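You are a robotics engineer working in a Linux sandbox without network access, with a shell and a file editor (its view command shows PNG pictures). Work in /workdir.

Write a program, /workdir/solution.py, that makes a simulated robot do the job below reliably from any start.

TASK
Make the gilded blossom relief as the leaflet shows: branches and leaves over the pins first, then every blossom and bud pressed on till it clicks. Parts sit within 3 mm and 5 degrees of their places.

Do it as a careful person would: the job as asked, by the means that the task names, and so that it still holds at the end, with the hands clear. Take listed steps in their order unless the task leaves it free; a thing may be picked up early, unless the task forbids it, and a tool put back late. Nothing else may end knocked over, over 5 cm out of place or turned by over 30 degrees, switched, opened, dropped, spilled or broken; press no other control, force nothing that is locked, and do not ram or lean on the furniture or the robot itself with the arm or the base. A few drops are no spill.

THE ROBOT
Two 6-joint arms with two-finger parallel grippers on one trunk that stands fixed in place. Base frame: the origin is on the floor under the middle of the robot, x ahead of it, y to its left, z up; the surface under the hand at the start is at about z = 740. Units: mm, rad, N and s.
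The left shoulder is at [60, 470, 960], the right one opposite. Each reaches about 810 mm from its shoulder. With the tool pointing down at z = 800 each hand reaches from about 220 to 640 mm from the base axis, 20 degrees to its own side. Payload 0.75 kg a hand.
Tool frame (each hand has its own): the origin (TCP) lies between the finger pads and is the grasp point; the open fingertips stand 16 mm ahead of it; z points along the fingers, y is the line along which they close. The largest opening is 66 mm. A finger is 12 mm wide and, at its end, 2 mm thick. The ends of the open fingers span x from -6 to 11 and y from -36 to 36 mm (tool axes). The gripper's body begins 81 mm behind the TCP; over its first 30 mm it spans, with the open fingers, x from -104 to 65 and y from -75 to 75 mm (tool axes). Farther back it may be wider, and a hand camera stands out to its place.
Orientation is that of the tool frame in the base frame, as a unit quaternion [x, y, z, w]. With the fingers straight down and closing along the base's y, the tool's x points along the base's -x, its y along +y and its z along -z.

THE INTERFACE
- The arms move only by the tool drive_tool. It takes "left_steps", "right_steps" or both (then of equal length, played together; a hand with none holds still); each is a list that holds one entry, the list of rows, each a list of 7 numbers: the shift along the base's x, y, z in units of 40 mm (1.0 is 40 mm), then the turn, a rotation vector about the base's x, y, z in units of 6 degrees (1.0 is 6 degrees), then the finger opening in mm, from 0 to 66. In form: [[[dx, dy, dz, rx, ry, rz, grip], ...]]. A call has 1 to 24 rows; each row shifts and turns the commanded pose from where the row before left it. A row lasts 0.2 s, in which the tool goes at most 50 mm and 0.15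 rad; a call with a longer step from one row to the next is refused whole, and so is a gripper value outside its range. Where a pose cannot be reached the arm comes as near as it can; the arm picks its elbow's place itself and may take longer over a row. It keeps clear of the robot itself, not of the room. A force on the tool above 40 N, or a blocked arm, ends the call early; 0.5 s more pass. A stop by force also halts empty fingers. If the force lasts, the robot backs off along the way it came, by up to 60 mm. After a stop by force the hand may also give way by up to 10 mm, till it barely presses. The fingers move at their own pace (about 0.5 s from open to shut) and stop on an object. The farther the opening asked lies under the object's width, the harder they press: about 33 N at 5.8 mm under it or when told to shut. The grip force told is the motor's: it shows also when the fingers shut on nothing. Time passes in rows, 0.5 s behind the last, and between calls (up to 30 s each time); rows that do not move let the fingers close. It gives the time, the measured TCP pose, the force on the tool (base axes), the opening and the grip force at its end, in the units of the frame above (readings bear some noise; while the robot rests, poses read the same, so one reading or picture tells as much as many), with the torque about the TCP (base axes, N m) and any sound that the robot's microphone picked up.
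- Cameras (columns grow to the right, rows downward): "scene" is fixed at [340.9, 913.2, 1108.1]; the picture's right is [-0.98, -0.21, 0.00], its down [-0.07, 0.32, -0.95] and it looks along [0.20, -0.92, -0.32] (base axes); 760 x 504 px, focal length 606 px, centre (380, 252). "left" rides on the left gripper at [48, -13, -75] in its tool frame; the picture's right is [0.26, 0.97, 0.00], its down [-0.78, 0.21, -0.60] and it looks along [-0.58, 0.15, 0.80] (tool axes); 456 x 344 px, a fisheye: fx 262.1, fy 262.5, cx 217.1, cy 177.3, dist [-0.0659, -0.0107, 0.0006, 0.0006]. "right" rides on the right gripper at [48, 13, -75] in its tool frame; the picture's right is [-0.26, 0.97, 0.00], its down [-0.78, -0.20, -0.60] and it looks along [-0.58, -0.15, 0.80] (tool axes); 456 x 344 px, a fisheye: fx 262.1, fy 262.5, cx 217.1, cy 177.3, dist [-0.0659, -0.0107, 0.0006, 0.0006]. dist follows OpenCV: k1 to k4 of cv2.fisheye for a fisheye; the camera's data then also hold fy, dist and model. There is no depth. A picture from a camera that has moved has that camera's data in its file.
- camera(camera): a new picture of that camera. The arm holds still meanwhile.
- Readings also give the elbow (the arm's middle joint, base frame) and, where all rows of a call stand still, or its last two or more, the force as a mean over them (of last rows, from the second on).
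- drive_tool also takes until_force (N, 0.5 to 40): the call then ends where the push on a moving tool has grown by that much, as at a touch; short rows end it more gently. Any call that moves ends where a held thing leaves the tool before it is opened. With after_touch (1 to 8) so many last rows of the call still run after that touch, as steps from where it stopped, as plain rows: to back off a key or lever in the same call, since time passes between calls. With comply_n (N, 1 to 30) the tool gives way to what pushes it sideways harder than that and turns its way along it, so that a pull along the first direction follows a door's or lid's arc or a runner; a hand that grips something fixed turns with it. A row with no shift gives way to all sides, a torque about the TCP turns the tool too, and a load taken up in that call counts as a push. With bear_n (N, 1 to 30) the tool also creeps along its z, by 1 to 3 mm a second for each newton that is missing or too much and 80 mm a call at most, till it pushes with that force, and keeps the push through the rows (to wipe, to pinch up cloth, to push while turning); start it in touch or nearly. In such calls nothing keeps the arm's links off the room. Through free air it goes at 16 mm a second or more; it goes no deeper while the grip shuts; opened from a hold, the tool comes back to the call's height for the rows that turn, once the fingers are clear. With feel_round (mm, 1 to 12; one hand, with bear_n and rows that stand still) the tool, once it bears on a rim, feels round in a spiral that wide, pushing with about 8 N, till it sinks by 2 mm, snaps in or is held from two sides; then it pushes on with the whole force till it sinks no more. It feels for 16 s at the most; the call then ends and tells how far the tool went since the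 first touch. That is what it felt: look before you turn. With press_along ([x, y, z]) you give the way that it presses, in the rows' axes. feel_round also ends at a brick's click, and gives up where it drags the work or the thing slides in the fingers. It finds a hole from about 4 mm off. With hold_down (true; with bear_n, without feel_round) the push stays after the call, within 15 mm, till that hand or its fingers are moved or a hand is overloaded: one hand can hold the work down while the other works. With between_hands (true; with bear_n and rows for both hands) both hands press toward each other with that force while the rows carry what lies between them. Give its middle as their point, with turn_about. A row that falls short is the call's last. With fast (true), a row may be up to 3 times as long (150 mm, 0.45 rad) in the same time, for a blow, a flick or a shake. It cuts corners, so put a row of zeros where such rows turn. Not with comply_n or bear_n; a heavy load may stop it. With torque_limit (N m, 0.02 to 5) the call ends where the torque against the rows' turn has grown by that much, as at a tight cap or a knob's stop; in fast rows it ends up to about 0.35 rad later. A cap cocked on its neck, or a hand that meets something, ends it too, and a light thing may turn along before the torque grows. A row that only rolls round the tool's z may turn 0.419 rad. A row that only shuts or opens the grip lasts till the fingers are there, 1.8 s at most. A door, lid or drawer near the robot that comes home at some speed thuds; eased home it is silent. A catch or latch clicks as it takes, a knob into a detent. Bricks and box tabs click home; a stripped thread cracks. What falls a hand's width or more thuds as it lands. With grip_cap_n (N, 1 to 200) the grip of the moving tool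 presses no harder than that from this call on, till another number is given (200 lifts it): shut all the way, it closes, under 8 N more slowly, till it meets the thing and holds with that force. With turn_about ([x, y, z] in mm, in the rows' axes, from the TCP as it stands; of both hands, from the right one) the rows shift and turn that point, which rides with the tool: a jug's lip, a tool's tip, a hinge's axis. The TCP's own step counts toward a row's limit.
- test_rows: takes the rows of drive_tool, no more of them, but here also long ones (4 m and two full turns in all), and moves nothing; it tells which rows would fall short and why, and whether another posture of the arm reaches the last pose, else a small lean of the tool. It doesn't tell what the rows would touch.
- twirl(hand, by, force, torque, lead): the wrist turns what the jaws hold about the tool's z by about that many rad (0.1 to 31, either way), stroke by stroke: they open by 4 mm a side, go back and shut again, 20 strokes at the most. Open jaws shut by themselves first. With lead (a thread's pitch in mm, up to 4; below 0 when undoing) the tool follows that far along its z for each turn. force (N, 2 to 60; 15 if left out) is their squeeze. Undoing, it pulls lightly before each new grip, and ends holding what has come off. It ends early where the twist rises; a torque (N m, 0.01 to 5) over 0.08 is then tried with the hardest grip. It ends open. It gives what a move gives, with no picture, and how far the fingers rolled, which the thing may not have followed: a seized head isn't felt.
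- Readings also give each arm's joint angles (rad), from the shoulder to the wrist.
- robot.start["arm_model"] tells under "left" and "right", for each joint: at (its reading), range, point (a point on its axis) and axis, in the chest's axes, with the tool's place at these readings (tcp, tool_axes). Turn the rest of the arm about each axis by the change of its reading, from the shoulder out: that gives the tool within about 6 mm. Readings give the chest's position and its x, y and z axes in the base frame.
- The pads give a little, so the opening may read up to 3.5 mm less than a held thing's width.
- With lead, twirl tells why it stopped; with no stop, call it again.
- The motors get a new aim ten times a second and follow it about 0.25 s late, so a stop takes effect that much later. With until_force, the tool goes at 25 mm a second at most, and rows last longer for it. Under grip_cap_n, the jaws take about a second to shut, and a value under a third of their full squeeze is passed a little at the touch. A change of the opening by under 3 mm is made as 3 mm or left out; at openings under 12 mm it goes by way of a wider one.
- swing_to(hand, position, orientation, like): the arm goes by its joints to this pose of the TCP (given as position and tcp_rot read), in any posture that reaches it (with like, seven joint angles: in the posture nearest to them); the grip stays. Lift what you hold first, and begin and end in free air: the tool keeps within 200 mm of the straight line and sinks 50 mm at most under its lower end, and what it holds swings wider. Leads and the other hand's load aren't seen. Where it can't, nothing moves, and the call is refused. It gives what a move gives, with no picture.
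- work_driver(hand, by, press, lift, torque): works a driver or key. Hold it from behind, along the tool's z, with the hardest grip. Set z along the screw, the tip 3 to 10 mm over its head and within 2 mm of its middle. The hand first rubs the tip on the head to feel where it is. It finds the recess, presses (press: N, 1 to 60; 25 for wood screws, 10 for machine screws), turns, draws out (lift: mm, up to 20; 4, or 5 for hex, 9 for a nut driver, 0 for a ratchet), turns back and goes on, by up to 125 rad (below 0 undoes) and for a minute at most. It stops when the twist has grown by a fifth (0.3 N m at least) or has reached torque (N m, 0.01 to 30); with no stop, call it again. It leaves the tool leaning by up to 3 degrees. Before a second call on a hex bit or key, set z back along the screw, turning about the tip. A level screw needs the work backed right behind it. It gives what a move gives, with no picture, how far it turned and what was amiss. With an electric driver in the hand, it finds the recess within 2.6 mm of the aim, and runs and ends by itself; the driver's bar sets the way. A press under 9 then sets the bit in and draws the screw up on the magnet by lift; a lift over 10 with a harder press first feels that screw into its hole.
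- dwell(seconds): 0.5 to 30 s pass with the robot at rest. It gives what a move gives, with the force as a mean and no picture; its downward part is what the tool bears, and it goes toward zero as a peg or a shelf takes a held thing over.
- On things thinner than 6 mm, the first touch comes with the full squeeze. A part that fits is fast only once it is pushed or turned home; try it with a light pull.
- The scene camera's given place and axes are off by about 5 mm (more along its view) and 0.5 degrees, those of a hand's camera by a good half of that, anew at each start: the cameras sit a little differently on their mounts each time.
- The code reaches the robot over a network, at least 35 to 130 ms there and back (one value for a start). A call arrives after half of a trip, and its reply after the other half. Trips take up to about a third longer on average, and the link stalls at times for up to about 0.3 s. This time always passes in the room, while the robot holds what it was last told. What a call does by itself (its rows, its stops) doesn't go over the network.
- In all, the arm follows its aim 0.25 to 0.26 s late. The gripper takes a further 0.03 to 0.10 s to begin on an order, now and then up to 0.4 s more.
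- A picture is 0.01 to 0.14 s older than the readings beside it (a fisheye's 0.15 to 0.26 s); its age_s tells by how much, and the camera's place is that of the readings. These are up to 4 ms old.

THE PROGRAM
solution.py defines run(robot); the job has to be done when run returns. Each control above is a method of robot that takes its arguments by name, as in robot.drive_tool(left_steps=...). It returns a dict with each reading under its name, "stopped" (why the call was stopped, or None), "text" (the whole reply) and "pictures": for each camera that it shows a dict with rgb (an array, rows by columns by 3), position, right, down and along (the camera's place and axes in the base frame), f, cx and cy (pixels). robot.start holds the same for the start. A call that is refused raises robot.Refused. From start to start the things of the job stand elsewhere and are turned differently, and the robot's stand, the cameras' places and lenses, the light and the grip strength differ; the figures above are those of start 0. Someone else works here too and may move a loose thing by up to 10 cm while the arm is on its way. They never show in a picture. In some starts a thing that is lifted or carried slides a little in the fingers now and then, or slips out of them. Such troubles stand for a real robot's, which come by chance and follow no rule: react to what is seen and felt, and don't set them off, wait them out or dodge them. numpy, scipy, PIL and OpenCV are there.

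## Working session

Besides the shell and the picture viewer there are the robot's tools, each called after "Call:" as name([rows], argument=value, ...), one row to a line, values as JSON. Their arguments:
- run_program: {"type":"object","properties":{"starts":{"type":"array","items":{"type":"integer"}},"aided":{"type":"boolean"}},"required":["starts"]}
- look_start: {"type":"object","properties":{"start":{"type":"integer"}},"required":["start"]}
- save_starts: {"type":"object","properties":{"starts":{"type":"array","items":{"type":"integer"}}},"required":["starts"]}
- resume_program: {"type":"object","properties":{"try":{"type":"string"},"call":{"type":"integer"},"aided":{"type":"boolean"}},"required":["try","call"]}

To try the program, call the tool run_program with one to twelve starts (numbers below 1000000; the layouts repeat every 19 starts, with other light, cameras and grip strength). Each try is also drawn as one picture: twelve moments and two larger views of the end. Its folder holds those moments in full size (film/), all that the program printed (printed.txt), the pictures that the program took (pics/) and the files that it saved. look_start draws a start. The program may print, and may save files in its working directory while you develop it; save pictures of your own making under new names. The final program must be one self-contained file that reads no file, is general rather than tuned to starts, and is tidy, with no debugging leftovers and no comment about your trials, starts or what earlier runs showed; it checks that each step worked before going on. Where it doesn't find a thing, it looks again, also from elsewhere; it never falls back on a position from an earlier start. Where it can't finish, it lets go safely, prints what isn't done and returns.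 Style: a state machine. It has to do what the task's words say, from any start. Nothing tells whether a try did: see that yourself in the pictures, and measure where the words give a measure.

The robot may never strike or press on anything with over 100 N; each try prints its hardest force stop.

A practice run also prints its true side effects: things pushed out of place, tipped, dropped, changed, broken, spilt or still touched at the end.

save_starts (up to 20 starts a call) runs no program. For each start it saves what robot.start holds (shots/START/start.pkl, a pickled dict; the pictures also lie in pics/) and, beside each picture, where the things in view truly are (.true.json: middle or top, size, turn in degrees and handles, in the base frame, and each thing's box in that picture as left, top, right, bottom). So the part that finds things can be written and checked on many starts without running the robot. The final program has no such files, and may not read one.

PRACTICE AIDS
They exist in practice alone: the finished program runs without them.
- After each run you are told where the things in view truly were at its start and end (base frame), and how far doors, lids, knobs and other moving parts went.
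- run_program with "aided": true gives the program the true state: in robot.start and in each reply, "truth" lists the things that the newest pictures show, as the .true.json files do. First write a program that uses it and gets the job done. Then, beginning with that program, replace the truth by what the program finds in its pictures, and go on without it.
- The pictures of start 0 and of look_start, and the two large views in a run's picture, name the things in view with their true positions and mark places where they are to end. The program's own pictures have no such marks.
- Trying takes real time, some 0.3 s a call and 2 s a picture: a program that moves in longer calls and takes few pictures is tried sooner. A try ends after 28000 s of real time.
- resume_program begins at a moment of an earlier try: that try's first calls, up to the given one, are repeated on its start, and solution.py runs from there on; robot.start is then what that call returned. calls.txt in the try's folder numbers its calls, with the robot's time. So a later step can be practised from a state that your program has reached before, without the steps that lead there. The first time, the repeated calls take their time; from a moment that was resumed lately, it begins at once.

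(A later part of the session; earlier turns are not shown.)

```bash
cd /workdir/dev; cat src/d_arm.py src/e_scene.py
```

```text
# ---------------------------------------------------------------- the arms

LINK_TO_TOOL = ry(np.pi / 2)
REACH = 592.
JOINTS = [0, 1, 3, 4, 5, 6]
STIFFNESS = np.array([43, 265, 227, 10, 37, 10]) * 1e3
TIP = np.array([4., 0., 14.])
OPEN = 66.


class Arm:
    """One arm's geometry and drive. `angles` are as the motors read them; `errors` turn them into true poses."""

    def __init__(self, robot, side):
        self.robot, self.side = robot, side
        self.sign = 1 if side == 'left' else -1
        model = robot.start['arm_model'][side]
        joints = np.array([model['point'][1], model['point'][3], model['point'][5], model['tcp']], float)
        self.shoulder = joints[0] + robot.start['chest position']
        self.lengths = norm(np.diff(joints, axis=0))
        self.senses, self.zeros, self.readings = np.array([-self.sign, 1, 1, -self.sign, 1, -self.sign]), 0., 0
        self.read(robot.start)
        self.aim, self.grip = self.angles + self.springs(self.angles)[0], OPEN
        self.halted, self.clicked, self.parked = False, False, False
        self.mount = inv(self.forward(self.angles)) @ Picture(robot.start['pictures'][side]).told
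        self.fingers, self.errors, self.fingers_seen = inv(self.mount), np.zeros(12), False

    def forward(self, angles):
        upper = rz(angles[0]) @ ry(angles[1])
        lower = upper @ ry(angles[2])
        hand = lower @ rx(angles[3]) @ ry(angles[4]) @ rx(angles[5])
        return frame(hand @ LINK_TO_TOOL, self.shoulder + self.lengths @ [upper[:, 0], lower[:, 0], hand[:, 0]])

    def backward(self, pose):
        a, b, c = self.lengths
        wrist = pose[:3, 3] - c * pose[:3, 2] - self.shoulder
        d = min(norm(wrist), a + b - 1e-3)
        waist = np.arctan2(wrist[1], wrist[0])
        upper = -np.arctan2(wrist[2], norm(wrist[:2])) - np.arccos((a * a + d * d - b * b) / (2 * a * d))
        elbow = np.arccos((d * d - a * a - b * b) / (2 * a * b))
        m = (rz(waist) @ ry(upper + elbow)).T @ pose[:3, :3] @ LINK_TO_TOOL.T
        return np.array([waist, upper, elbow, np.arctan2(m[1, 0], -m[2, 0]), np.arccos(np.clip(m[0, 0], -1, 1)),
                         np.arctan2(m[0, 1], m[0, 2])])

    def slopes(self, angles):
        """How the tool turns and shifts, in its own axes, with each joint."""
        back = inv(self.forward(angles))
        return np.array([untwist(back @ self.forward(angles + step)) for step in np.eye(6) * 1e-5]).T / 1e-5

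    def shifts(self, point):
        """How a point of the tool shifts, in the base's axes, with each joint."""
        slopes = self.slopes(self.angles)
        return self.tool()[:3, :3] @ (slopes[3:] + np.cross(slopes[:3].T, point).T)

    def camera(self, angles, errors=None):
        errors = self.errors if errors is None else errors
        return self.forward(angles + errors[:6]) @ self.mount @ twist(errors[6:])

    def tool(self, angles=None):
        return self.camera(self.angles if angles is None else angles) @ self.fingers

    def angles_for(self, tool):
        return self.backward(tool @ inv(self.mount @ twist(self.errors[6:]) @ self.fingers)) - self.errors[:6]

    def stretch(self, tool):
        return norm(tool[:3, 3] - self.lengths[2] * tool[:3, 2] - self.shoulder)

    def reaches(self, tool):
        if not 230 < self.stretch(tool) < REACH:
            return False
        angles = self.angles_for(tool)
        return .3 < angles[4] < 2.1 and abs(angles[3]) < 1.7 and abs(angles[5]) < 2.8

    def bearing(self, point):
        return np.arctan2(point[1] - self.shoulder[1], point[0] - self.shoulder[0])

    def read(self, reply):
        """Blends the joints' readings with the tool's, which are finer in position."""
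        pose = frame(Rotation.from_quat(reply[self.side + '_tcp_rot']).as_matrix(), reply[self.side + '_position'])
        joints, angles = np.array(reply[self.side + '_joint angles'])[JOINTS] * self.senses, self.backward(pose)
        self.readings += 1
        self.zeros += (angles - joints - self.zeros) / self.readings
        weighted = self.slopes(angles) * np.repeat([.6, .006], 3)[:, None]
        self.angles = angles + np.linalg.solve(weighted.T @ weighted + np.eye(6), joints + self.zeros - angles)
        self.opening = reply[self.side + '_width']
        self.force = np.array(reply[self.side + '_wrist_force'])

    @staticmethod
    def springs(angles):
        """A joint rests at its aim less a sag, give or take its friction's slack; both grow with its load."""
        forearm = .6 * np.cos(angles[1] + angles[2])
        whole = np.cos(angles[1]) + forearm
        return (np.array([0, -.015 * whole, -.01 * forearm, 0, 0, 0]),
                np.array([.002, .003 + .008 * whole, .005, .0025, .003, .0025]))

    def learn(self, before, trust):
        """After a move in free air, a joint that went has used up its slack; that tells where its aim is."""
        sag, slack = self.springs(self.angles)
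        moved, lag = self.angles - before, self.aim - self.angles - sag
        self.aim = self.aim + trust * (np.clip(lag + np.sign(moved) * (abs(moved) > .0015), -slack, slack) - lag)

    def drive(self, aims, rest=0, **options):
        """Leads the joints' aim through the given angles; gives the last reply."""
        rows, pose = [], self.forward(self.aim)
        for aim in aims:
            goal = self.forward(aim)
            move, turn = goal[:3, 3] - pose[:3, 3], logm(goal[:3, :3] @ pose[:3, :3].T)
            count = int(max(norm(move) / 45, norm(turn) / .14)) + 1
            rows += [(np.r_[move / count / 40, turn / count / (6 * DEG), self.grip].tolist(),
                      frame(expm(turn * k / count) @ pose[:3, :3], pose[:3, 3] + move * k / count))
                     for k in range(1, count + 1)]
            pose = goal
        rows += [([0.] * 6 + [float(self.grip)], pose)] * rest
        for first in range(0, len(rows), 24):
            batch = rows[first:first + 24]
            reply = self.robot.drive_tool(**{self.side + '_steps': [[row for row, _ in batch]]}, **options)
            self.read(reply)
            self.aim, self.parked = self.backward(batch[-1][1]), False
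            self.clicked |= 'snap' in reply['text']
            self.halted = bool(reply['stopped']) or 'out of reach' in reply['text']
            if self.halted:
                self.aim = self.angles
                break
        return reply

    def move(self, tools, free=True, **options):
        """Goes through true tool poses, with the joints' sag and slack allowed for."""
        aims, path = [], [self.angles] + [self.angles_for(tool) for tool in tools]
        for before, goal in zip(path, path[1:]):
            sag, slack = self.springs(goal)
            aims.append(goal + sag + slack * np.clip((goal - before) / .003, -1, 1))
        reply = self.drive(aims, 1, **options)
        if free and not self.halted:
            self.learn(path[-2], [.2, .6, .5, .3, .5, .3])
        return reply

    def nudge(self, step, point=TIP, free=True, **options):
        """Shifts a point of the tool a little. The aim isn't turned, as the arm follows turns only in jerks."""
        effect, before = self.shifts(point), self.angles
        cause = np.linalg.solve(self.slopes(before), np.vstack([np.zeros((3, 3)), self.tool()[:3, :3].T]))
        sag, slack = self.springs(self.angles)
        lag, order = np.clip(self.aim - self.angles - sag, -slack, slack), np.zeros(3)
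        for _ in range(100):
            wound = lag + cause @ order
            order += .4 * (step - effect @ (wound - np.clip(wound, -slack, slack)))
        reply = self.drive([self.backward(shift(order) @ self.forward(self.aim))], 1, **options)
        if free and not self.halted:
            self.learn(before, .8)
        return reply

    def press(self, force, point=TIP):
        """Winds the joints up so that a point of the tool pushes straight down; a force of 0 unwinds them."""
        windup = -force * self.shifts(point)[2] / STIFFNESS
        sag, slack = self.springs(self.angles)
        aim = self.angles + sag + windup + np.clip(windup, -slack, slack)
        self.drive([(self.aim + aim) / 2, aim], 1)

    def set_grip(self, opening):
        self.grip = min(opening, OPEN)
        self.drive([], 1)

    def miss(self, goal, point=TIP):
        return apply(goal, point) - apply(self.tool(), point)

    def route(self, goal):
        """Poses from here to the goal on an arc round the shoulder, which stays within reach."""
        def polar(pose):
            bearing = self.bearing(pose[:3, 3])
            turn = rz(-bearing) @ pose[:3, :3]
            heading = np.arctan2(-turn[0, 1], turn[1, 1])
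            lean = logm(rz(-heading) @ turn @ ry(np.pi))
            return np.r_[bearing, norm((pose[:3, 3] - self.shoulder)[:2]), pose[2, 3], heading, rz(heading) @ lean]

        a, b = polar(self.tool()), polar(goal)
        size = max(abs(b - a)[0] * b[1] / 30, norm((b - a)[1:3]) / 30, (abs(b - a)[[0, 3]].sum() + norm((b - a)[4:])) / .12)
        return [frame(rz(p[0]) @ expm(p[4:]) @ pointing(p[3], 0),
                      (*(self.shoulder + rz(p[0])[:, 0] * p[1])[:2], p[2])) for p in np.linspace(a, b, int(size) + 2)[1:]]

    def photograph(self):
        data = self.robot.camera(camera=self.side)['pictures'][self.side]
        self.drive([], rest=1)
        return Picture(data)


# ---------------------------------------------------------------- what is known of the table

SLIDES = np.vstack([np.zeros(4), np.diag([.25, .2, 4, 4]), -np.diag([.25, .2, 4, 4])])


class Part:
    """A loose part, with its pose in the base frame."""

    def __init__(self, kind, pose, weight=0.):
        self.kind, self.pose, self.weight = kind, pose, weight


class Place:
    """Where a part belongs, in the panel's axes, and where the part on it has been seen."""

    def __init__(self, kind, u, v, z):
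        self.kind, self.pose, self.filled, self.clicked, self.tries = kind, shift(u, v, z), None, False, 0

    def __str__(self):
        return '%s at (%.0f, %.0f)' % (self.kind.name, *self.pose[:2, 3])


class View:
    def __init__(self, arm, picture):
        self.arm, self.picture, self.angles = arm, picture, arm.angles
        self.panel = None

    @property
    def camera(self):
        return self.arm.camera(self.angles)


class Scene:
    """A Kalman filter over both arms' errors and the panel's pose, and a list of the loose parts."""

    PANEL_AT = slice(24, 28)
    ARM_DOUBT = np.r_[[.012] * 3, [.045] * 3, [.007] * 3, [2.5] * 3]
    ARM_NOISE = np.r_[[.0007] * 3, [.0015] * 3, [.0005] * 3, [.15] * 3]

    def __init__(self, arms):
        self.state = np.r_[np.zeros(24), 520, 0, 740, 0]
        self.doubt = spread(self.ARM_DOUBT, self.ARM_DOUBT, 1, 1, 1.5, .01)
        self.share = {arm: slice(12 * n, 12 * n + 12) for n, arm in enumerate(arms)}
        for arm in arms:
            arm.errors = self.state[self.share[arm]]
        self.panel_known, self.creep, self.parts = False, (0, 0), []
        self.places = [Place(kind, *kind.middle, FACE) for kind in BRANCHES]
        self.places += [Place(LEAF, u, v, FACE) for u, v in LEAF_PINS]
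        self.places += [Place(kind, u, v, SHOULDER) for kind, pins in
                        ((BUD, LEAF_PINS), (PINK, PINK_PINS), (WHITE, WHITE_PINS)) for u, v in pins]

    @property
    def panel(self):
        return flat(*self.state[self.PANEL_AT])

    @property
    def table(self):
        return self.state[26]

    def relief(self, without=None):
        """The panel with what lies on it, as solids in the panel's axes."""
        return PANEL.solids + [solid for place in self.places if place.filled is not None and place is not without
                               for solid in moved(place.kind.solids, place.filled)]

    def loosen_panel(self, distance, angle, pose=None):
        """Allows for the panel having moved, to a given pose if that is known."""
        self.doubt[self.PANEL_AT, self.PANEL_AT] += spread(distance, distance, 0, angle)
        if pose is not None:
            self.state[[24, 25, 27]] = pose[0, 3], pose[1, 3], yaw_of(pose)

    def view(self, arm, picture):
        """Finds the fingers in a new picture, which tells where the camera sits on the hand, and blots them out."""
        if arm.opening > 60 and not arm.fingers_seen:
            match = picture.match(finger_solids(arm.opening)[:2], arm.fingers,
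                                  spread([.007] * 3, [3] * 3), widest=16)
            arm.fingers, arm.fingers_seen = match.pose, match.score > .4
        picture.hide((finger_solids(arm.opening), arm.fingers), 3)
        return View(arm, picture)

    def forecast(self, view, body):
        """A body's pose in the camera's axes, how it hangs on the state, and the doubt about it."""
        def seen(state):
            return inv(view.arm.camera(view.angles, state[self.share[view.arm]])) @ body(state)

        pose, slopes = seen(self.state), np.zeros((6, 28))
        for k in np.r_[self.share[view.arm], self.PANEL_AT]:
            slopes[:, k] = untwist(inv(pose) @ seen(self.state + 1e-5 * np.eye(28)[k])) / 1e-5
        noise = slopes[:, self.share[view.arm]] * self.ARM_NOISE
        return pose, slopes, slopes @ self.doubt @ slopes.T + noise @ noise.T

    def settle_waists(self):
        """Takes the waists' errors as known, since one arm's views can't tell them from the panel's pose."""
        for k in (0, 12):
            self.doubt -= np.outer(self.doubt[k], self.doubt[k]) / (self.doubt[k, k] + 1e-9)
        self.creep = .7, .003

    def find_panel(self, view, others=(), anywhere=True):
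        """Fits the panel to a view, where it was or else anywhere, and learns from that."""
        self.loosen_panel(*self.creep)
        solids = self.relief()
        match = self.fit_panel(view, self.panel, solids, others) if self.panel_known else Match(None, None)
        if match.score < .75 and anywhere:
            poses = view.picture.candidates(PANEL, view.camera, self.table, (450, 0), 280, 2)
            poses = [pose @ turn for pose in poses for turn in PANEL.turns] + [self.panel] * self.panel_known
            best = max((self.fit_panel(view, pose, solids, others, 50) for pose in poses),
                       key=lambda rival: rival.merit, default=match)
            if best.merit > max(1.3 * match.merit, 45) and best.score > .55:
                match, self.panel_known = best, True
                self.loosen_panel(50, .5, view.camera @ match.pose)
        if match.score < .5 or match.agreeing < 30:
            return False
        before = self.state.copy()
        for _ in range(2):
            guess, slopes, doubt = self.forecast(view, lambda state: flat(*state[self.PANEL_AT]))
            gain = self.doubt @ slopes.T @ np.linalg.inv(doubt)
            self.state[:] = before + gain @ (untwist(inv(guess) @ match.pose) + slopes @ (self.state - before))
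        self.doubt -= gain @ (doubt - match.covariance) @ gain.T
        self.doubt = (self.doubt + self.doubt.T) / 2
        view.panel = view.camera @ match.pose
        return True

    def fit_panel(self, view, pose, solids, others, slack=0):
        """Fits the panel near a pose; the slack is in mm, on top of the filter's doubt."""
        offset = inv(self.panel) @ pose
        guess, _, doubt = self.forecast(view, lambda state: flat(*state[self.PANEL_AT]) @ offset)
        doubt += spread(0, 0, slack / 100, slack, slack, 0)
        pixels = 3 * view.picture.focal[0] * np.sqrt(np.trace(doubt[3:, 3:]) + 1e4 * doubt[2, 2]) / norm(guess[:3, 3])
        return view.picture.match(solids, guess, doubt, others, max(6, pixels))

    def fit_part(self, view, kind, pose, others=(), lean=.004, widest=10):
        """Fits a part that lies level near the given pose."""
        guess, _, doubt = self.forecast(view, lambda state: shift(0, 0, state[26] - self.table) @ pose)
        doubt += spread(lean, lean, .001 if kind is BUD else .15, 6, 6, 50 * lean)
        return view.picture.match(kind.solids, guess, doubt, others, widest)

    def refit(self, view, part):
        """Finds a loose part again from near by; tells whether it still lies there."""
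        others = [(self.relief(), inv(view.camera) @ self.panel)]
        lean = .1 if self.on_panel(part.pose[:3, 3]) else .004
        turns = [0] if part.kind in BRANCHES or part.kind is BUD else [0, .33, -.33]
        for turn in turns:
            match = self.fit_part(view, part.kind, part.pose @ frame(rz(turn * part.kind.period)), others, lean, 16)
            if match.score > .6:
                part.pose = view.camera @ match.pose
                return True
        return False

    def carry_along(self, before):
        """Loose parts on the panel go with it."""
        for part in self.parts:
            if (abs((inv(before) @ part.pose)[:2, 3]) < HALF_PANEL).all():
                part.pose = self.panel @ inv(before) @ part.pose

    def check_place(self, view, place):
        """Fits the part on a place and tells whether it sits right."""
        if view.panel is None:
            return False
        kind, panel = place.kind, inv(view.camera) @ view.panel
        seat = place.pose @ frame(rz(round(yaw_of(place.filled) / kind.period) * kind.period))
        doubt = spread(.03, .03, 1e-3 if kind is BUD else .05, 1, 1, 2)
        match = view.picture.match(kind.solids, panel @ seat, doubt, [(self.relief(place), panel)])
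        error = inv(panel @ seat) @ match.pose
        good = (match.score > .55 and match.agreeing > 25 and norm(error[:2, 3]) < 2 and abs(error[2, 3]) < 3
                and lean_of(error) < 4 * DEG and abs(yaw_of(error)) < 4 * DEG)
        if good:
            place.filled = seat @ error
        return good

    def fit_held(self, view, kind, held):
        """Fits a part between the fingers, near its last pose in the tool's axes or, if it has slid, farther off."""
        def fit(tool_twist, slack, widest):
            guess = view.arm.fingers @ shift(middle) @ twist(np.array(tool_twist, float)) @ shift(-middle) @ held
            doubt = spread(np.array([.03, .03, 1e-3 if kind is BUD else .03, 1.5, 1.5, 1.5]) * slack)
            return view.picture.match(kind.solids, guess, doubt, behind, widest, shaded=True)

        middle = apply(held, [0, 0, kind.level]) if kind not in BRANCHES else TIP
        behind = [(self.relief(), inv(view.camera) @ self.panel)]
        match = fit([0] * 6, 1, 6)
        if match.score < .75:
            rivals = [fit([0, lean, turn, x, 0, z], 3, 10) for lean, turn, x, z in SLIDES]
            match = max([match] + rivals, key=lambda rival: rival.merit)
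        return match

    def on_panel(self, point, margin=0.):
        return (abs(apply(inv(self.panel), point)[..., :2]) < HALF_PANEL + margin).all(-1)

    def find_parts(self, view, middle, half, kinds=KINDS):
        """Updates the list of loose parts from a square of the table; gives those that were seen."""
        picture, camera, found = view.picture, view.camera, []
        panel = [(PANEL.solids[:1], inv(camera) @ self.panel)]
        for kind in kinds:
            for rough in picture.candidates(kind, camera, self.table, middle, half, 2 if kind in BRANCHES else 7):
                distance = norm(rough[:3, 3] - camera[:3, 3])
                if self.on_panel(rough[:3, 3]) or not within_table(rough[:3, 3]) or distance > 480:
                    continue
                match = self.fit_part(view, kind, rough, panel, widest=10 if distance < 220 else 6)
                outline = picture.focal[0] / distance * (330 if kind in BRANCHES else 2 * np.pi * kind.radius) / 1.6
                if match.score > .45 and match.agreeing > .25 * outline:
                    found.append(Part(kind, camera @ match.pose, match.score ** 2 * match.agreeing / outline))
        seen = []
        for part in sorted(found, key=lambda part: -part.weight):
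            if not any(overlap(part, other) for other in seen):
                seen.append(part)
        for old in list(self.parts):
            points = apply(inv(camera) @ old.pose, np.c_[old.kind.discs[:, :2], old.kind.discs[:, 3] / 2])
            plain = (old.kind in kinds and (abs(old.pose[:2, 3] - middle[:2]) < half).all() and norm(points).max() < 330
                     and all(picture.shows(picture.project(points + off)).all() for off in np.vstack([np.eye(3), -np.eye(3)]) * 14))
            if plain or any(overlap(old, part) for part in seen):
                self.parts.remove(old)
        self.parts += seen
        return seen


def moved(solids, pose):
    """Copies of solids at a pose."""
    return [solid.placed(pose) for solid in solids]


def within_table(point):
    return 185 < point[0] < 820 and abs(point[1]) < 680


def discs_of(kind, pose):
    """A thing's covering discs in the base frame: x, y, radius, top."""
    tops = apply(pose, kind.discs[:, [0, 1, 3]])
    return np.c_[tops[:, :2], kind.discs[:, 2], tops[:, 2]]


def overlap(a, b):
    first, second = discs_of(a.kind, a.pose), discs_of(b.kind, b.pose)
    near = norm(first[:, None, :2] - second[None, :, :2]) < .7 * (first[:, None, 2] + second[None, :, 2])
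    return max(near.any(0).mean(), near.any(1).mean()) > .3 or (a.kind is b.kind and a.kind in BRANCHES)
```

```bash
cd /workdir/dev; cat src/f_plan.py
```

```text
# ---------------------------------------------------------------- ways to hold things

TILTS = np.array([0, 10, 18, 25, 32, 38, 44]) * DEG
STEEPEST_FITTING = 26 * DEG
PIN_OPENING, PUSH_GAP = 24, 7
STAND_FRONT, STAND_TOP = 185., 836.
HAND_BODY = np.array([(x, y, -81) for x in np.linspace(-104, 65, 12) for y in np.linspace(-75, 75, 11)]
                     + [(x, y, -69) for x in (40, 53, 66) for y in np.linspace(-28, 28, 6)])


def hand_points(opening):
    """Points on the fingers' skin and under the hand's body, in the tool's axes."""
    rings = [FINGER_TIP + (FINGER_WAIST - FINGER_TIP) * share for share in (0, .08, .16, .26, .38, .55, .75, 1)]
    skin = np.vstack([np.linspace(corners[k], corners[k + 2], 5) for corners in rings for k in (0, 1)])
    skin = np.vstack([skin, FINGER_ROOT]) + [0, opening / 2, 0]
    return np.vstack([skin, skin * [1, -1, 1], HAND_BODY])


def clearance(points, discs):
    """The least gap between points and upright columns."""
    points = points[points[:, 2] < discs[:, 3].max(initial=-1e3) + 10]
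    level = norm(points[:, None, :2] - discs[None, :, :2]) - discs[:, 2]
    return np.maximum(level, points[:, None, 2] - discs[:, 3]).min(initial=10)


class Grip:
    """The tool's pose in a part's axes: the pads meet at `point`, with the fingertips at the height `tip`."""

    def __init__(self, point, heading, tilt, tip, width, cost=0.):
        turn = pointing(heading, tilt)
        depth = (point[2] - tip - 5 * np.sin(tilt)) / np.cos(tilt)
        self.tool = frame(turn, point - turn @ [3.9, 0, 16.9 - depth])
        self.tilt, self.width, self.cost = tilt, width, cost + (tilt / .3) ** 2


def grips_for(kind):
    if kind is BUD:
        return [Grip((0, 0, 8), 0, tilt, 3, 16) for tilt in TILTS]
    if kind is LEAF:
        return [Grip((0, 0, 5.3), heading, tilt, 1.2, width, cost) for tilt in TILTS
                for heading, width, cost in ((0, 34, 0), (np.pi / 6, 38, 8))]
    if kind not in BRANCHES:
        return [Grip((0, 0, 11), side * np.pi / 2, tilt, 3, 2 * kind.radius - 1) for side in (1, -1) for tilt in TILTS]
    grips = []
    for a, b in kind.spans:
        heading = np.arctan2(b[1] - a[1], b[0] - a[0])
        for x, y, width, height in np.linspace(a, b, 6)[1:-1]:
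            for turn in (0, np.pi) * int(height > 8 and np.hypot(x, y) < 52):
                for tilt in TILTS:
                    grip = Grip((x, y, 4.5), heading + turn, tilt, 1.2, width, (np.hypot(x, y) / 20) ** 2)
                    points = [apply(grip.tool, hand_points(width + more)) for more in (3, 12)]
                    room = clearance(np.vstack(points), kind.discs)
                    grip.cost += 3 * max(0, 1 - room)
                    grips += [grip] * int(room > .2)
    return grips


GRIPS = {kind: grips_for(kind) for kind in KINDS}


class Errand:
    """An arm takes a part with a grip, to its place or else to a free spot on the table."""

    def __init__(self, arm, part, grip, place=None, spot=None):
        self.arm, self.part, self.grip, self.place, self.spot = arm, part, grip, place, spot
        self.kind = part.kind


class Stroke:
    """An arm leads a point of the panel along a line: a pin between the fingers, or the near edge before them."""

    def __init__(self, arm, tool, handle, move, panel, pinched):
        self.arm, self.tool, self.handle, self.move, self.pinched = arm, inv(panel) @ tool, handle, move, pinched
        self.poses = slid(panel, handle, move)


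def slid(panel, handle, move):
    """The panel's poses while one point of it is led along a straight line."""
    poses = [panel]
    for _ in range(10):
        lever, step = poses[-1][:2, :2] @ handle, move[:2] / 10
        turn = (lever[0] * step[1] - lever[1] * step[0]) / (100 ** 2 + lever @ lever)
        poses.append(shift(*(step - turn * np.array([-lever[1], lever[0]])), 0) @ poses[-1] @ frame(rz(turn)))
    return poses


def distance_left(panel, goal):
    return np.hypot(apart(panel, goal), 90 * wrap(yaw_of(panel) - yaw_of(goal)))


def way_between(a, b):
    return [shift((b - a)[:3, 3] * share) @ a @ frame(rz(yaw_of(inv(a) @ b) * share)) for share in np.linspace(0, 1, 8)]


def gap_to_panel(discs, poses):
    points = np.c_[discs[:, :2], np.zeros(len(discs))]
    return min((norm(np.maximum(abs(apply(inv(pose), points)[:, :2]) - HALF_PANEL, 0)) - discs[:, 2]).min()
               for pose in poses)


def gap_to_stand(points):
    return np.maximum(points[:, 0] - STAND_FRONT, points[:, 2] - STAND_TOP).min()


class Planner:
    """Weighs tool poses by the arm's comfort and the room round the hand."""

    def __init__(self, scene, arms):
        self.scene, self.arms = scene, arms
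        self.chance = np.random.default_rng(0)

    def columns(self, without=None):
        """All that stands up from the table or the panel, as covering discs."""
        scene = self.scene
        things = [(part.kind, part.pose) for part in scene.parts if part is not without]
        things += [(place.kind, scene.panel @ place.filled) for place in scene.places
                   if place.filled is not None and place is not without]
        return np.vstack([discs_of(PANEL, scene.panel)[1:]] + [discs_of(*thing) for thing in things])

    def room(self, tool, opening, columns):
        points = apply(tool, hand_points(opening))
        local = apply(inv(self.scene.panel), points)
        beside = np.maximum((abs(local[:, :2]) - HALF_PANEL).max(1), local[:, 2] - FACE)
        room = min(clearance(points, columns[norm(columns[:, :2] - tool[:2, 3]) < 160]), gap_to_stand(points))
        return room if self.scene.on_panel(tool[:3, 3]) else min(room, beside.min())

    def strain(self, arm, tool):
        if not arm.reaches(tool):
            return np.inf
        angles = arm.angles_for(tool)
        return ((max(arm.stretch(tool) - 520, 0) / 25) ** 2 + (angles[5] / 1.2) ** 2 + (angles[3] / .8) ** 2
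                + (max(.6 - angles[4], 0) / .2) ** 2)

    def best_turn(self, arm, kind, hold, width, pose, columns):
        """The cost and tool pose for a hold on a part at a pose, over the turns that look alike."""
        best = np.inf, None
        tools = [pose @ turn @ hold for turn in kind.turns]
        for strain, tool in sorted(((self.strain(arm, tool), tool) for tool in tools), key=lambda pair: pair[0]):
            if strain >= best[0]:
                break
            room = min(self.room(tool, width + more, columns) for more in (2, 10))
            cost = strain + max(6 - room, 0) ** 2 / 3
            if room > .5 and cost < best[0]:
                best = cost, tool
        return best

    def costs(self, kind, pose, thing=None, steepest=np.pi):
        """For each arm and each of the kind's grips, the cost of holding it at a pose."""
        columns = self.columns(thing)
        return np.array([[self.best_turn(arm, kind, grip.tool, grip.width, pose, columns)[0]
                          if grip.tilt < steepest else np.inf for grip in GRIPS[kind]] for arm in self.arms])

    def taking(self, part, setbacks=0):
        """The costs of taking a part; after setbacks they are shuffled a little, so that other grips get a turn."""
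        own = [grip.cost + self.chance.uniform(0, 2 * setbacks) for grip in GRIPS[part.kind]]
        return self.costs(part.kind, part.pose, part) + own

    def errand(self, part, costs, **goal):
        arm, grip = np.unravel_index(costs.argmin(), costs.shape)
        return Errand(self.arms[arm], part, GRIPS[part.kind][grip], **goal)

    def fitting(self, places, setbacks):
        """The next errand for places of one kind: straight to a place if one grip will do, else by way of the table."""
        kind = places[0].kind
        parts = [part for part in self.scene.parts if part.kind is kind]
        if not parts:
            return None
        takes = np.array([self.taking(part, setbacks) for part in parts])
        puts = np.array([self.costs(kind, self.scene.panel @ place.pose, place, STEEPEST_FITTING) for place in places])
        totals = takes[:, None] + puts[None]
        least = np.minimum(totals.min((2, 3)), 1e4)
        i, j = min(zip(*linear_sum_assignment(least)), key=lambda pair: least[pair])
        if least[i, j] < 1e4:
            return self.errand(parts[i], totals[i, j], place=places[j])
        i = takes.min((1, 2)).argmin()
        return self.detour(parts[i], takes[i], puts.min(0), [self.scene.panel])

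    def detour(self, part, take, put, panel_poses):
        """An errand to a spot from which the part can be taken again with one of the grips that `put` allows."""
        if take.min() == np.inf or put.min() == np.inf:
            return None
        first, second = (self.arms[costs.min(1).argmin()] for costs in (take, put + .01 * np.minimum(take, 50)))
        for spot in islice(self.free_spots(part, first, second, panel_poses), 30):
            there = self.costs(part.kind, spot, part)
            if (take + there).min() < take.min() + 20 and (put + there).min() < put.min() + 20:
                return self.errand(part, take + there, spot=spot)
        return None

    def free_spots(self, part, first, second, panel_poses):
        """Poses on the table with room round them, those that suit both arms first."""
        def trouble(point):
            reaches = np.array([norm((point - arm.shoulder)[:2]) for arm in (first, second)])
            return (((reaches - 450) / 60) ** 2).sum() + norm(point - part.pose[:3, 3]) / 100

        columns = self.columns(part)
        points = [np.array([x, y, self.scene.table]) for x in range(260, 590, 25) for y in range(-575, 600, 25)]
        for point in sorted(points, key=trouble):
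            swing = first.bearing(point) - first.bearing(part.pose[:3, 3])
            for turn in (0, .9, -.9) if part.kind in BRANCHES else (0,):
                spot = flat(*point, yaw_of(part.pose) + swing + turn)
                discs = discs_of(part.kind, spot)
                gaps = norm(discs[:, None, :2] - columns[None, :, :2]) - discs[:, None, 2] - columns[None, :, 2]
                if gaps.min() > 30 and gap_to_panel(discs, panel_poses) > 45 and discs[:, 0].min() > 225:
                    yield spot

    def clearing(self, panel_poses, setbacks):
        """The parts that lie in the panel's way, and an errand that takes one of them aside."""
        parts = [part for part in self.scene.parts if not self.scene.on_panel(part.pose[:3, 3])
                 and gap_to_panel(discs_of(part.kind, part.pose), panel_poses) < 20]
        for part in parts:
            gentle = np.array([[0 if grip.tilt < STEEPEST_FITTING else np.inf for grip in GRIPS[part.kind]]] * 2)
            errand = self.detour(part, self.taking(part, setbacks), gentle, panel_poses)
            if errand:
                return parts, errand
        return parts, None

    def pull(self, goal):
        """The stroke on a pin that brings the panel nearest to a pose."""
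        panel, ways = self.scene.panel, []
        for pin in PINS:
            covers = [place.kind for place in self.scene.places if place.filled is not None
                      and norm(place.kind.holes + place.pose[:2, 3] - pin).min() < 1]
            if not any(kind in CLICKING for kind in covers):
                ways += [(pin, move, apply(panel, [*pin, 30.5 if covers else 22]))
                         for move in fan(apply(goal, [*pin, 0]) - apply(panel, [*pin, 0]), 110)]
        return self.best_stroke(ways, goal, True)

    def push(self, goal):
        """The stroke on the near edge that brings the panel nearest to a pose."""
        panel = self.scene.panel
        ways = [(np.array([u, -HALF_PANEL[1]]), move, apply(panel, [u, -HALF_PANEL[1] - PUSH_GAP - 6, 10]))
                for u in range(-120, 121, 15) for move in fan((goal - panel)[:3, 3], 80)
                if move @ panel[:3, 1] > .9 * norm(move)]
        return self.best_stroke(ways, goal, False)

    def best_stroke(self, ways, goal, pinched):
        """Ways are a handle, its move and where the fingertips start. The fingers close along the move, if they can."""
        panel, columns, best, least = self.scene.panel, self.columns(), None, np.inf
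        lefts = [distance_left(slid(panel, handle, move)[-1], goal) for handle, move, _ in ways]
        for left, (handle, move, start) in sorted(zip(lefts, ways), key=lambda pair: pair[0]):
            if left > min(least, distance_left(panel, goal) - 6):
                break
            along = np.arctan2(move[1], move[0]) if pinched else yaw_of(panel) + np.pi / 2
            for arm, side, skew, tilt in product(self.arms, (1, -1), (0, .4, -.4)[:1 + 2 * pinched], TILTS[:5]):
                grip = Grip(start + 3 * UP, along + side * np.pi / 2 + skew, tilt, start[2], 0, 20 * skew ** 2)
                tools, opening = [grip.tool, shift(move) @ grip.tool], PIN_OPENING * pinched
                cost = left + 2 * (grip.cost + sum(self.strain(arm, tool) for tool in tools))
                if (cost < least and self.room(grip.tool, opening, columns) > .5
                        and gap_to_stand(apply(tools[1], hand_points(opening))) > 8):
                    best, least = Stroke(arm, grip.tool, handle, move, panel, pinched), cost
        return best


def fan(move, longest):
    """Level moves about a wanted one."""
    move = move * (1, 1, 0)
    return [rz(turn) @ move * min(share, longest / (norm(move) + 1e-6))
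            for turn in (0, .15, -.15, .3, -.3) for share in {1, 1 if norm(move) > longest else .7}]
```

```bash
cd /workdir/dev; cat src/g_job.py
```

```text
# ---------------------------------------------------------------- the job

WORK_POSE = 360, -32, -np.pi / 2
CLEAR = 68.
MOST_SETBACKS = 10
STEPS = [BRANCHES, [LEAF], [WHITE, PINK, BUD]]
FIRST_VIEWS = [(370, 300), (560, 300), (480, 480), (340, 110)]
MORE_VIEWS = [(660, 200), (640, 420), (330, 480), (480, 200), (600, 40), (260, 250), (450, 600), (440, 370)]


class Dropped(Exception):
    """The part has left the fingers."""


class Job:
    """A state machine: each method from `calibrate` on is a state and returns the next one."""

    def __init__(self, robot):
        self.arms = [Arm(robot, side) for side in ('left', 'right')]
        self.scene = Scene(self.arms)
        self.planner = Planner(self.scene, self.arms)
        self.arm = self.errand = self.stroke = self.home = self.trouble = None
        self.held = None    # the part's pose in the tool's axes
        self.panel = None   # the panel's pose as the working hand saw it last
        self.seat = None    # the held part's goal in the panel's axes
        self.step, self.setbacks, self.misses = 0, 0, 0

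    def run(self):
        state = self.calibrate
        while state:
            try:
                state = state()
            except Dropped:
                state = self.recover

    # -------- moving and looking

    def use(self, arm):
        for other in self.arms:
            if other is not arm:
                self.park(other)
        self.arm = arm

    def park(self, arm):
        if not arm.parked:
            self.arm, point = arm, (300, 560 * arm.sign, 960)
            self.travel(frame(pointing(arm.bearing(point), 0), point))
            arm.parked = True

    def check_hold(self):
        if self.held is not None and self.arm.opening < 3:
            raise Dropped

    def rise(self, height):
        """Goes straight up till the fingertips and what they hold are that high over the table."""
        tool = self.arm.tool()
        lowest = min(apply(tool, TIP)[2], np.inf if self.held is None else (tool @ self.held)[2, 3])
        if lowest < self.scene.table + height - 5:
            self.arm.move([shift(0, 0, self.scene.table + height - lowest) @ tool])
            self.check_hold()

    def travel(self, goal):
        self.rise(CLEAR)
        self.arm.move(self.arm.route(goal))
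        self.check_hold()

    def settle(self, goal, tolerance, point=TIP, askew=.03):
        """Brings a point of the tool onto its goal, in free air; tells whether it came near."""
        for _ in range(4):
            miss, turn = self.arm.miss(goal, point), norm(logm(goal[:3, :3].T @ self.arm.tool()[:3, :3]))
            if norm(miss) > 12 or turn > askew:
                self.arm.move([goal])
            elif norm(miss * (1, 1, .5)) > tolerance:
                self.arm.nudge(miss, point)
            self.check_hold()
            if self.arm.halted:
                return False
        return norm(self.arm.miss(goal, point)) < tolerance + 3

    def look(self):
        return self.scene.view(self.arm, self.arm.photograph())

    def look_at(self, target, distance, swing=0., roll=0., least_tilt=0.):
        """Looks with the tool pointing at a target, leaning no more than the reach needs."""
        arm, target = self.arm, np.array([*target[:2], self.scene.table + 10])
        for tilt in np.arange(least_tilt, .9, .03):
            turn = pointing(arm.bearing(target) + swing, tilt) @ rz(roll)
            tool = frame(turn, target - distance * turn[:, 2])
            if arm.stretch(tool) < REACH - 10:
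                break
        if self.held is None:
            arm.grip = OPEN
        self.travel(tool)
        return self.look()

    def nearer_arm(self, point):
        return min(self.arms, key=lambda arm: norm((point[:2] - arm.shoulder[:2])) - 80 * (arm is self.arm))

    def find_panel(self, view=None):
        """Finds the panel in a view, or else from higher up and from other sides."""
        targets = [self.scene.panel[:2, 3]] * 2 + [(450, 0), (560, 0), (380, 120), (380, -120)]
        for number, target in enumerate([None] * (view is not None) + targets):
            if target is not None:
                view = self.look_at(target, 260, roll=.5 * (number % 3 - 1))
            if self.scene.find_panel(view, self.in_hand()):
                self.panel = view.panel
                return target is None
        self.trouble = 'the panel is not to be found'
        return False

    def in_hand(self):
        return [] if self.held is None else [(self.errand.kind.solids, self.arm.fingers @ self.held)]

    def find_held(self, view):
        match = self.scene.fit_held(view, self.errand.kind, self.held)
        if match.score > .45:
            self.held = inv(self.arm.fingers) @ match.pose
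        return match.score > .45

    def missing(self):
        """The kinds of which fewer parts are known than there are open places."""
        return [kind for kind in KINDS if sum(part.kind is kind for part in self.scene.parts)
                < sum(place.kind is kind and place.filled is None for place in self.scene.places)]

    def scan(self, target, kinds=KINDS, distance=200, roll=0.):
        view = self.look_at(target, distance, roll=roll)
        self.scene.find_panel(view, anywhere=False)
        self.scene.find_parts(view, target, 240, kinds)

    def setback(self, state):
        self.setbacks += 1
        return state

    # -------- getting the part onto its pins

    def held_at(self, height):
        """The tool's pose with the part's underside over its seat, that high over the table."""
        return self.panel @ shift(0, 0, height - self.seat[2, 3]) @ self.seat @ inv(self.held)

    def height(self):
        return (inv(self.panel) @ self.arm.tool() @ self.held)[2, 3]

    def lower(self, height):
        """Lets the part down in short steps over its seat, till it is at the height or rests on something."""
        point, short = self.held[:3, 3], 0
        while self.height() > height + .8 and short < 4.5:
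            before = self.height()
            wanted = min(3, before - height + .5)
            self.arm.nudge(self.arm.miss(self.held_at(before - wanted), point), point, free=False)
            self.check_hold()
            sunk = before - self.height()
            short = max(wanted - sunk, .5) + (short if sunk < 1.5 else 0)
        return self.height() < height + 1.5

    def feel_round(self, radius):
        self.arm.press(0)
        self.arm.drive([], 2, bear_n=6, feel_round=radius, press_along=[0, 0, -1])
        self.arm.aim = self.arm.angles
        self.check_hold()

    def press_till_click(self, forces, point):
        start = apply(self.arm.tool(), point)
        for force in forces:
            if self.arm.clicked or norm(apply(self.arm.tool(), point) - start) > 9:
                break
            self.arm.press(force, point)
        self.arm.press(0)

    def let_go(self):
        self.arm.press(0)
        self.held = None
        self.arm.set_grip(self.errand.grip.width + 12)
        self.rise(CLEAR)

    # -------- the states

    def calibrate(self):
        for arm in self.arms:
            self.use(arm)
            self.find_panel()
            if self.trouble:
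                return self.finish
            for distance, swing, roll, tilt in ((140, -.4, 0, .2), (130, .5, -.3, 0), (130, 0, .6, .5)):
                self.find_panel(self.look_at(self.scene.panel[:2, 3], distance, swing * arm.sign, roll * arm.sign, tilt))
            for x, y in FIRST_VIEWS:
                self.scan((x, y * arm.sign))
        self.scene.settle_waists()
        return self.search if self.missing() else self.plan_pull

    def search(self):
        """Looks for missing parts all over the table."""
        roll = .6 * ((self.setbacks + 1) % 3 - 1)
        sides = self.arms[::-1] if self.missing()[0] in CLICKING else self.arms
        for arm, (x, y) in product(sides, MORE_VIEWS + FIRST_VIEWS):
            if not self.missing():
                break
            self.use(arm)
            self.scan((x, y * arm.sign), self.missing(), 170, roll)
        return self.plan_pull

    def plan_pull(self):
        """The far pins are out of reach, so the panel is drawn nearer, once nothing lies in its way."""
        goal = flat(*WORK_POSE[:2], self.scene.table, WORK_POSE[2])
        if self.trouble or self.setbacks > MOST_SETBACKS or distance_left(self.scene.panel, goal) < 20:
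            return self.choose
        self.stroke = self.planner.pull(goal)
        if self.stroke is None:
            return self.choose
        way = self.stroke.poses + way_between(self.stroke.poses[-1], goal)
        in_the_way, self.errand = self.planner.clearing(way, self.setbacks)
        if self.errand:
            return self.pick
        return self.setback(self.choose) if in_the_way else self.slide

    def slide(self):
        stroke, scene = self.stroke, self.scene
        arm, before = stroke.arm, stroke.poses[0]
        after = self.plan_pull if stroke.pinched else self.plan_push
        self.use(arm)
        arm.grip = OPEN
        self.travel(shift(0, 0, CLEAR) @ before @ stroke.tool)
        if not self.find_panel(self.look()) or distance_left(self.panel, before) > 12:
            return self.setback(after)
        if self.home is None:
            self.home = scene.panel
        tool, arm.grip = self.panel @ stroke.tool, PIN_OPENING * stroke.pinched
        if not (self.settle(shift(0, 0, 22) @ tool, 2) and self.settle(tool, 1.5)):
            return self.setback(after)
        arm.set_grip(0)
        move = stroke.move * (1 + (not stroke.pinched) * PUSH_GAP / norm(stroke.move))
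        for share in [*np.linspace(0, 1, int(norm(move) / 15) + 2)[1:], 1]:
            miss = arm.miss(shift(move * share) @ tool)
            if arm.halted or norm(miss) > 50 or (stroke.pinched and not 3 < arm.opening < 10):
                break
            arm.nudge(miss * min(1, 25 / norm(miss)), free=False)
        arm.press(0)
        gone = -arm.miss(tool) - (move - stroke.move)
        if stroke.pinched:
            arm.set_grip(PIN_OPENING)
        else:
            arm.nudge(-4 * move / norm(move))
        self.rise(CLEAR + 20)
        arm.set_grip(OPEN)
        scene.loosen_panel(8, .08, slid(before, stroke.handle, gone)[-1])
        self.find_panel(self.look())
        scene.carry_along(before)
        return after if distance_left(scene.panel, stroke.poses[-1]) < norm(move) / 2 else self.setback(after)

    def choose(self):
        """Picks the next errand of the leaflet's current step."""
        if self.setbacks > MOST_SETBACKS:
            self.trouble = self.trouble or 'too many tries in a row went wrong'
        if self.trouble:
            return self.put_back
        waiting = [[place for place in self.scene.places if place.kind is kind and place.filled is None]
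                   for kind in STEPS[self.step]]
        if not any(waiting):
            return self.inspect
        for places in filter(None, waiting):
            self.errand = self.planner.fitting(places, self.setbacks)
            if self.errand:
                return self.pick
        self.use(self.nearer_arm(self.scene.panel[:3, 3]))
        self.find_panel()
        for part in [part for part in self.scene.parts if part.kind in STEPS[self.step]]:
            self.use(self.nearer_arm(part.pose[:3, 3]))
            self.scan(part.pose[:2, 3], distance=140)
        return self.setback(self.search if self.missing() else self.plan_pull)

    def pick(self):
        errand, scene = self.errand, self.scene
        arm, part, grip = errand.arm, errand.part, errand.grip
        self.use(arm)
        for height, opening in ((CLEAR, OPEN), (26, grip.width + 14), (0, grip.width + 12)):
            tool = self.planner.best_turn(arm, part.kind, grip.tool, grip.width, part.pose, self.planner.columns(part))[1]
            if tool is None:
                return self.setback(self.plan_pull)
            arm.grip = opening
            if height == CLEAR:
                self.travel(shift(0, 0, height) @ tool)
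            elif not (self.settle(shift(0, 0, max(height, 9)) @ tool, 2.5) and (height or self.settle(tool, 1))):
                return self.setback(self.plan_pull)
            if height and not scene.refit(self.look(), part):
                scene.parts.remove(part)
                self.scan(part.pose[:2, 3])
                return self.setback(self.plan_pull)
        arm.set_grip(0)
        if not -7 < arm.opening - grip.width < 5 or arm.opening < 3:
            arm.set_grip(grip.width + 14)
            self.scan(part.pose[:2, 3], distance=140)
            return self.setback(self.plan_pull)
        self.held = inv(arm.tool()) @ part.pose
        scene.parts.remove(part)
        self.misses = 0
        return self.carry if errand.place else self.set_down

    def carry(self):
        """Brings the part over its place, turned so that the hand has most room."""
        arm, place = self.arm, self.errand.place
        self.panel = self.scene.panel
        tool = self.planner.best_turn(arm, place.kind, inv(self.held), self.errand.grip.width, self.panel @ place.pose,
                                      self.planner.columns(place))[1]
        if tool is None or self.trouble or self.setbacks > MOST_SETBACKS:
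            return self.setback(self.set_down)
        self.seat = inv(self.panel) @ tool @ self.held
        self.travel(self.held_at(CLEAR))
        return self.align

    def align(self):
        """Sees the part and the panel in one picture, and comes down to just over the pins."""
        while True:
            planned, view = self.held_at(CLEAR), self.look()
            if not self.find_held(view):
                return self.setback(self.set_down)
            if not self.find_panel(view):
                return self.setback(self.carry)
            change = untwist(inv(planned) @ self.held_at(CLEAR))
            if norm(change[:3]) > .12 or norm(change[3:]) > 10:
                return self.setback(self.carry)
            if self.height() < PIN_TOP + 14 and norm(change[:3]) < .04:
                return self.insert
            if not self.settle(self.held_at(PIN_TOP + 9), 1.5, self.held[:3, 3], .012):
                return self.setback(self.carry)

    def insert(self):
        arm, kind, point = self.arm, self.errand.kind, self.held[:3, 3]
        arm.clicked = False
        self.settle(self.held_at(PIN_TOP + 6), 1.5, point, .012)
        self.settle(self.held_at(PIN_TOP + 3), .6, point)
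        self.scene.loosen_panel(1, .005)
        for ledge in (PIN_TOP,) if kind in CLICKING else (PIN_TOP, SHOULDER):
            if not self.lower(ledge - 3.7) and self.misses % 2:
                self.feel_round(2.5)
            if self.height() > ledge - 2.2:
                arm.press(0)
                self.rise(PIN_TOP + 12)
                self.misses += 1
                return self.setback(self.align if self.misses < 6 else self.set_down)
        if kind in CLICKING:
            self.press_till_click((6, 11, 16, 21, 26), point)
            self.errand.place.clicked = arm.clicked
        else:
            self.lower(FACE + .5)
        self.errand.place.filled = inv(self.panel) @ arm.tool() @ self.held
        self.let_go()
        return self.check

    def check(self):
        """Sees whether the part that was let go sits in its place."""
        place = self.errand.place
        self.arm.set_grip(OPEN)
        view = self.look()
        self.find_panel(view)
        if not self.scene.check_place(view, place):
            view = self.look_at(apply(self.scene.panel, place.pose[:3, 3]), 110, roll=.4)
            self.find_panel(view)
            if not self.scene.check_place(view, place):
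                return self.setback(self.reopen)
        if place.kind in CLICKING and not place.clicked:
            return self.press_home
        self.setbacks = 0
        return self.choose

    def press_home(self):
        """Presses a blossom that hasn't clicked in the fingers with the shut fingertips."""
        arm, place = self.arm, self.errand.place
        top = apply(self.panel @ place.filled, [0, 0, place.kind.discs[0, 3]])
        tools = [Grip(top, arm.bearing(top), tilt, top[2] - 5 * np.sin(tilt), 0).tool for tilt in TILTS[:4]]
        tool = next((tool for tool in tools if arm.reaches(tool)), tools[-1])
        arm.grip, arm.clicked = 0, False
        self.travel(shift(0, 0, 30) @ tool)
        self.find_panel(self.look())
        tool = shift(apply(self.panel @ place.filled, [0, 0, place.kind.discs[0, 3]]) - top) @ tool
        if self.settle(shift(0, 0, 8) @ tool, 1.5) and self.settle(shift(0, 0, 2.5) @ tool, .7):
            arm.nudge(arm.miss(shift(0, 0, -1) @ tool), free=False)
            self.press_till_click((8, 16, 22, 28, 33, 37), TIP)
        place.clicked = arm.clicked
        self.rise(CLEAR + 10)
        self.setbacks += not place.clicked
        return self.check if self.setbacks <= MOST_SETBACKS else self.choose

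    def reopen(self):
        """A part that doesn't sit right counts as loose again."""
        place = self.errand.place
        place.filled, place.clicked = None, False
        self.step = min(self.step, next(n for n, kinds in enumerate(STEPS) if place.kind in kinds))
        self.scan(apply(self.scene.panel, place.pose[:3, 3]), [place.kind], 130)
        return self.plan_pull

    def set_down(self):
        errand, arm, scene = self.errand, self.arm, self.scene
        columns, tool = self.planner.columns(), None
        spots = self.planner.free_spots(errand.part, arm, arm, [scene.panel])
        for spot in [errand.spot] * (errand.spot is not None) + list(islice(spots, 40)):
            tool = self.planner.best_turn(arm, errand.kind, inv(self.held), errand.grip.width, spot, columns)[1]
            if tool is not None:
                break
        if tool is None:
            spot = errand.part.pose
            tool = spot @ errand.grip.tool
        spot = tool @ self.held
        self.travel(shift(0, 0, CLEAR) @ tool)
        self.find_held(self.look())
        tool = spot @ inv(self.held)
        self.settle(shift(0, 0, 8) @ tool, 2.5)
        for height in (3, -1.5):
            arm.nudge(arm.miss(shift(0, 0, height) @ tool), free=False)
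        self.check_hold()
        self.let_go()
        part = Part(errand.kind, spot)
        arm.set_grip(OPEN)
        if scene.refit(self.look(), part):
            scene.parts.append(part)
        else:
            self.scan(spot[:2, 3], [errand.kind], 140)
        return self.plan_pull

    def recover(self):
        """Looks for a dropped part where it fell."""
        below = apply(self.arm.tool(), TIP)
        self.held = None
        self.scene.loosen_panel(1, .005)
        self.scan(below[:2], [self.errand.kind], 170)
        return self.setback(self.plan_pull)

    def inspect(self):
        """Before the next step, sees that all that has been fitted still sits right."""
        scene = self.scene
        unseen = [place for place in scene.places if place.filled is not None]
        for u in (-70, 70):
            view = self.look_at(apply(scene.panel, [u, 0, 0]), 150)
            if self.find_panel(view):
                unseen = [place for place in unseen if not scene.check_place(view, place)]
        for place in unseen:
            view = self.look_at(apply(scene.panel, place.pose[:3, 3]), 110, roll=-.4)
            if not (self.find_panel(view) and scene.check_place(view, place)):
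                self.errand = Errand(self.arm, Part(place.kind, scene.panel @ place.filled), GRIPS[place.kind][0], place)
                return self.check
        self.step += 1
        return self.choose if self.step < len(STEPS) else self.put_back

    def put_back(self):
        self.setbacks = 0
        return self.plan_push

    def plan_push(self):
        """Pushes the panel back to where it lay."""
        if self.home is None or self.setbacks > 3 or distance_left(self.scene.panel, self.home) < 20:
            return self.finish
        self.stroke = self.planner.push(self.home)
        if self.stroke is None or self.planner.clearing(self.stroke.poses, 0)[0]:
            return self.finish
        return self.slide

    def finish(self):
        for arm in self.arms:
            self.park(arm)
        undone = [str(place) for place in self.scene.places
                  if place.filled is None or (place.kind in CLICKING and not place.clicked)]
        print('Not done, as %s: %s.' % (self.trouble, ', '.join(undone)) if undone else 'The relief is made.')


def run(robot):
    Job(robot).run()
```

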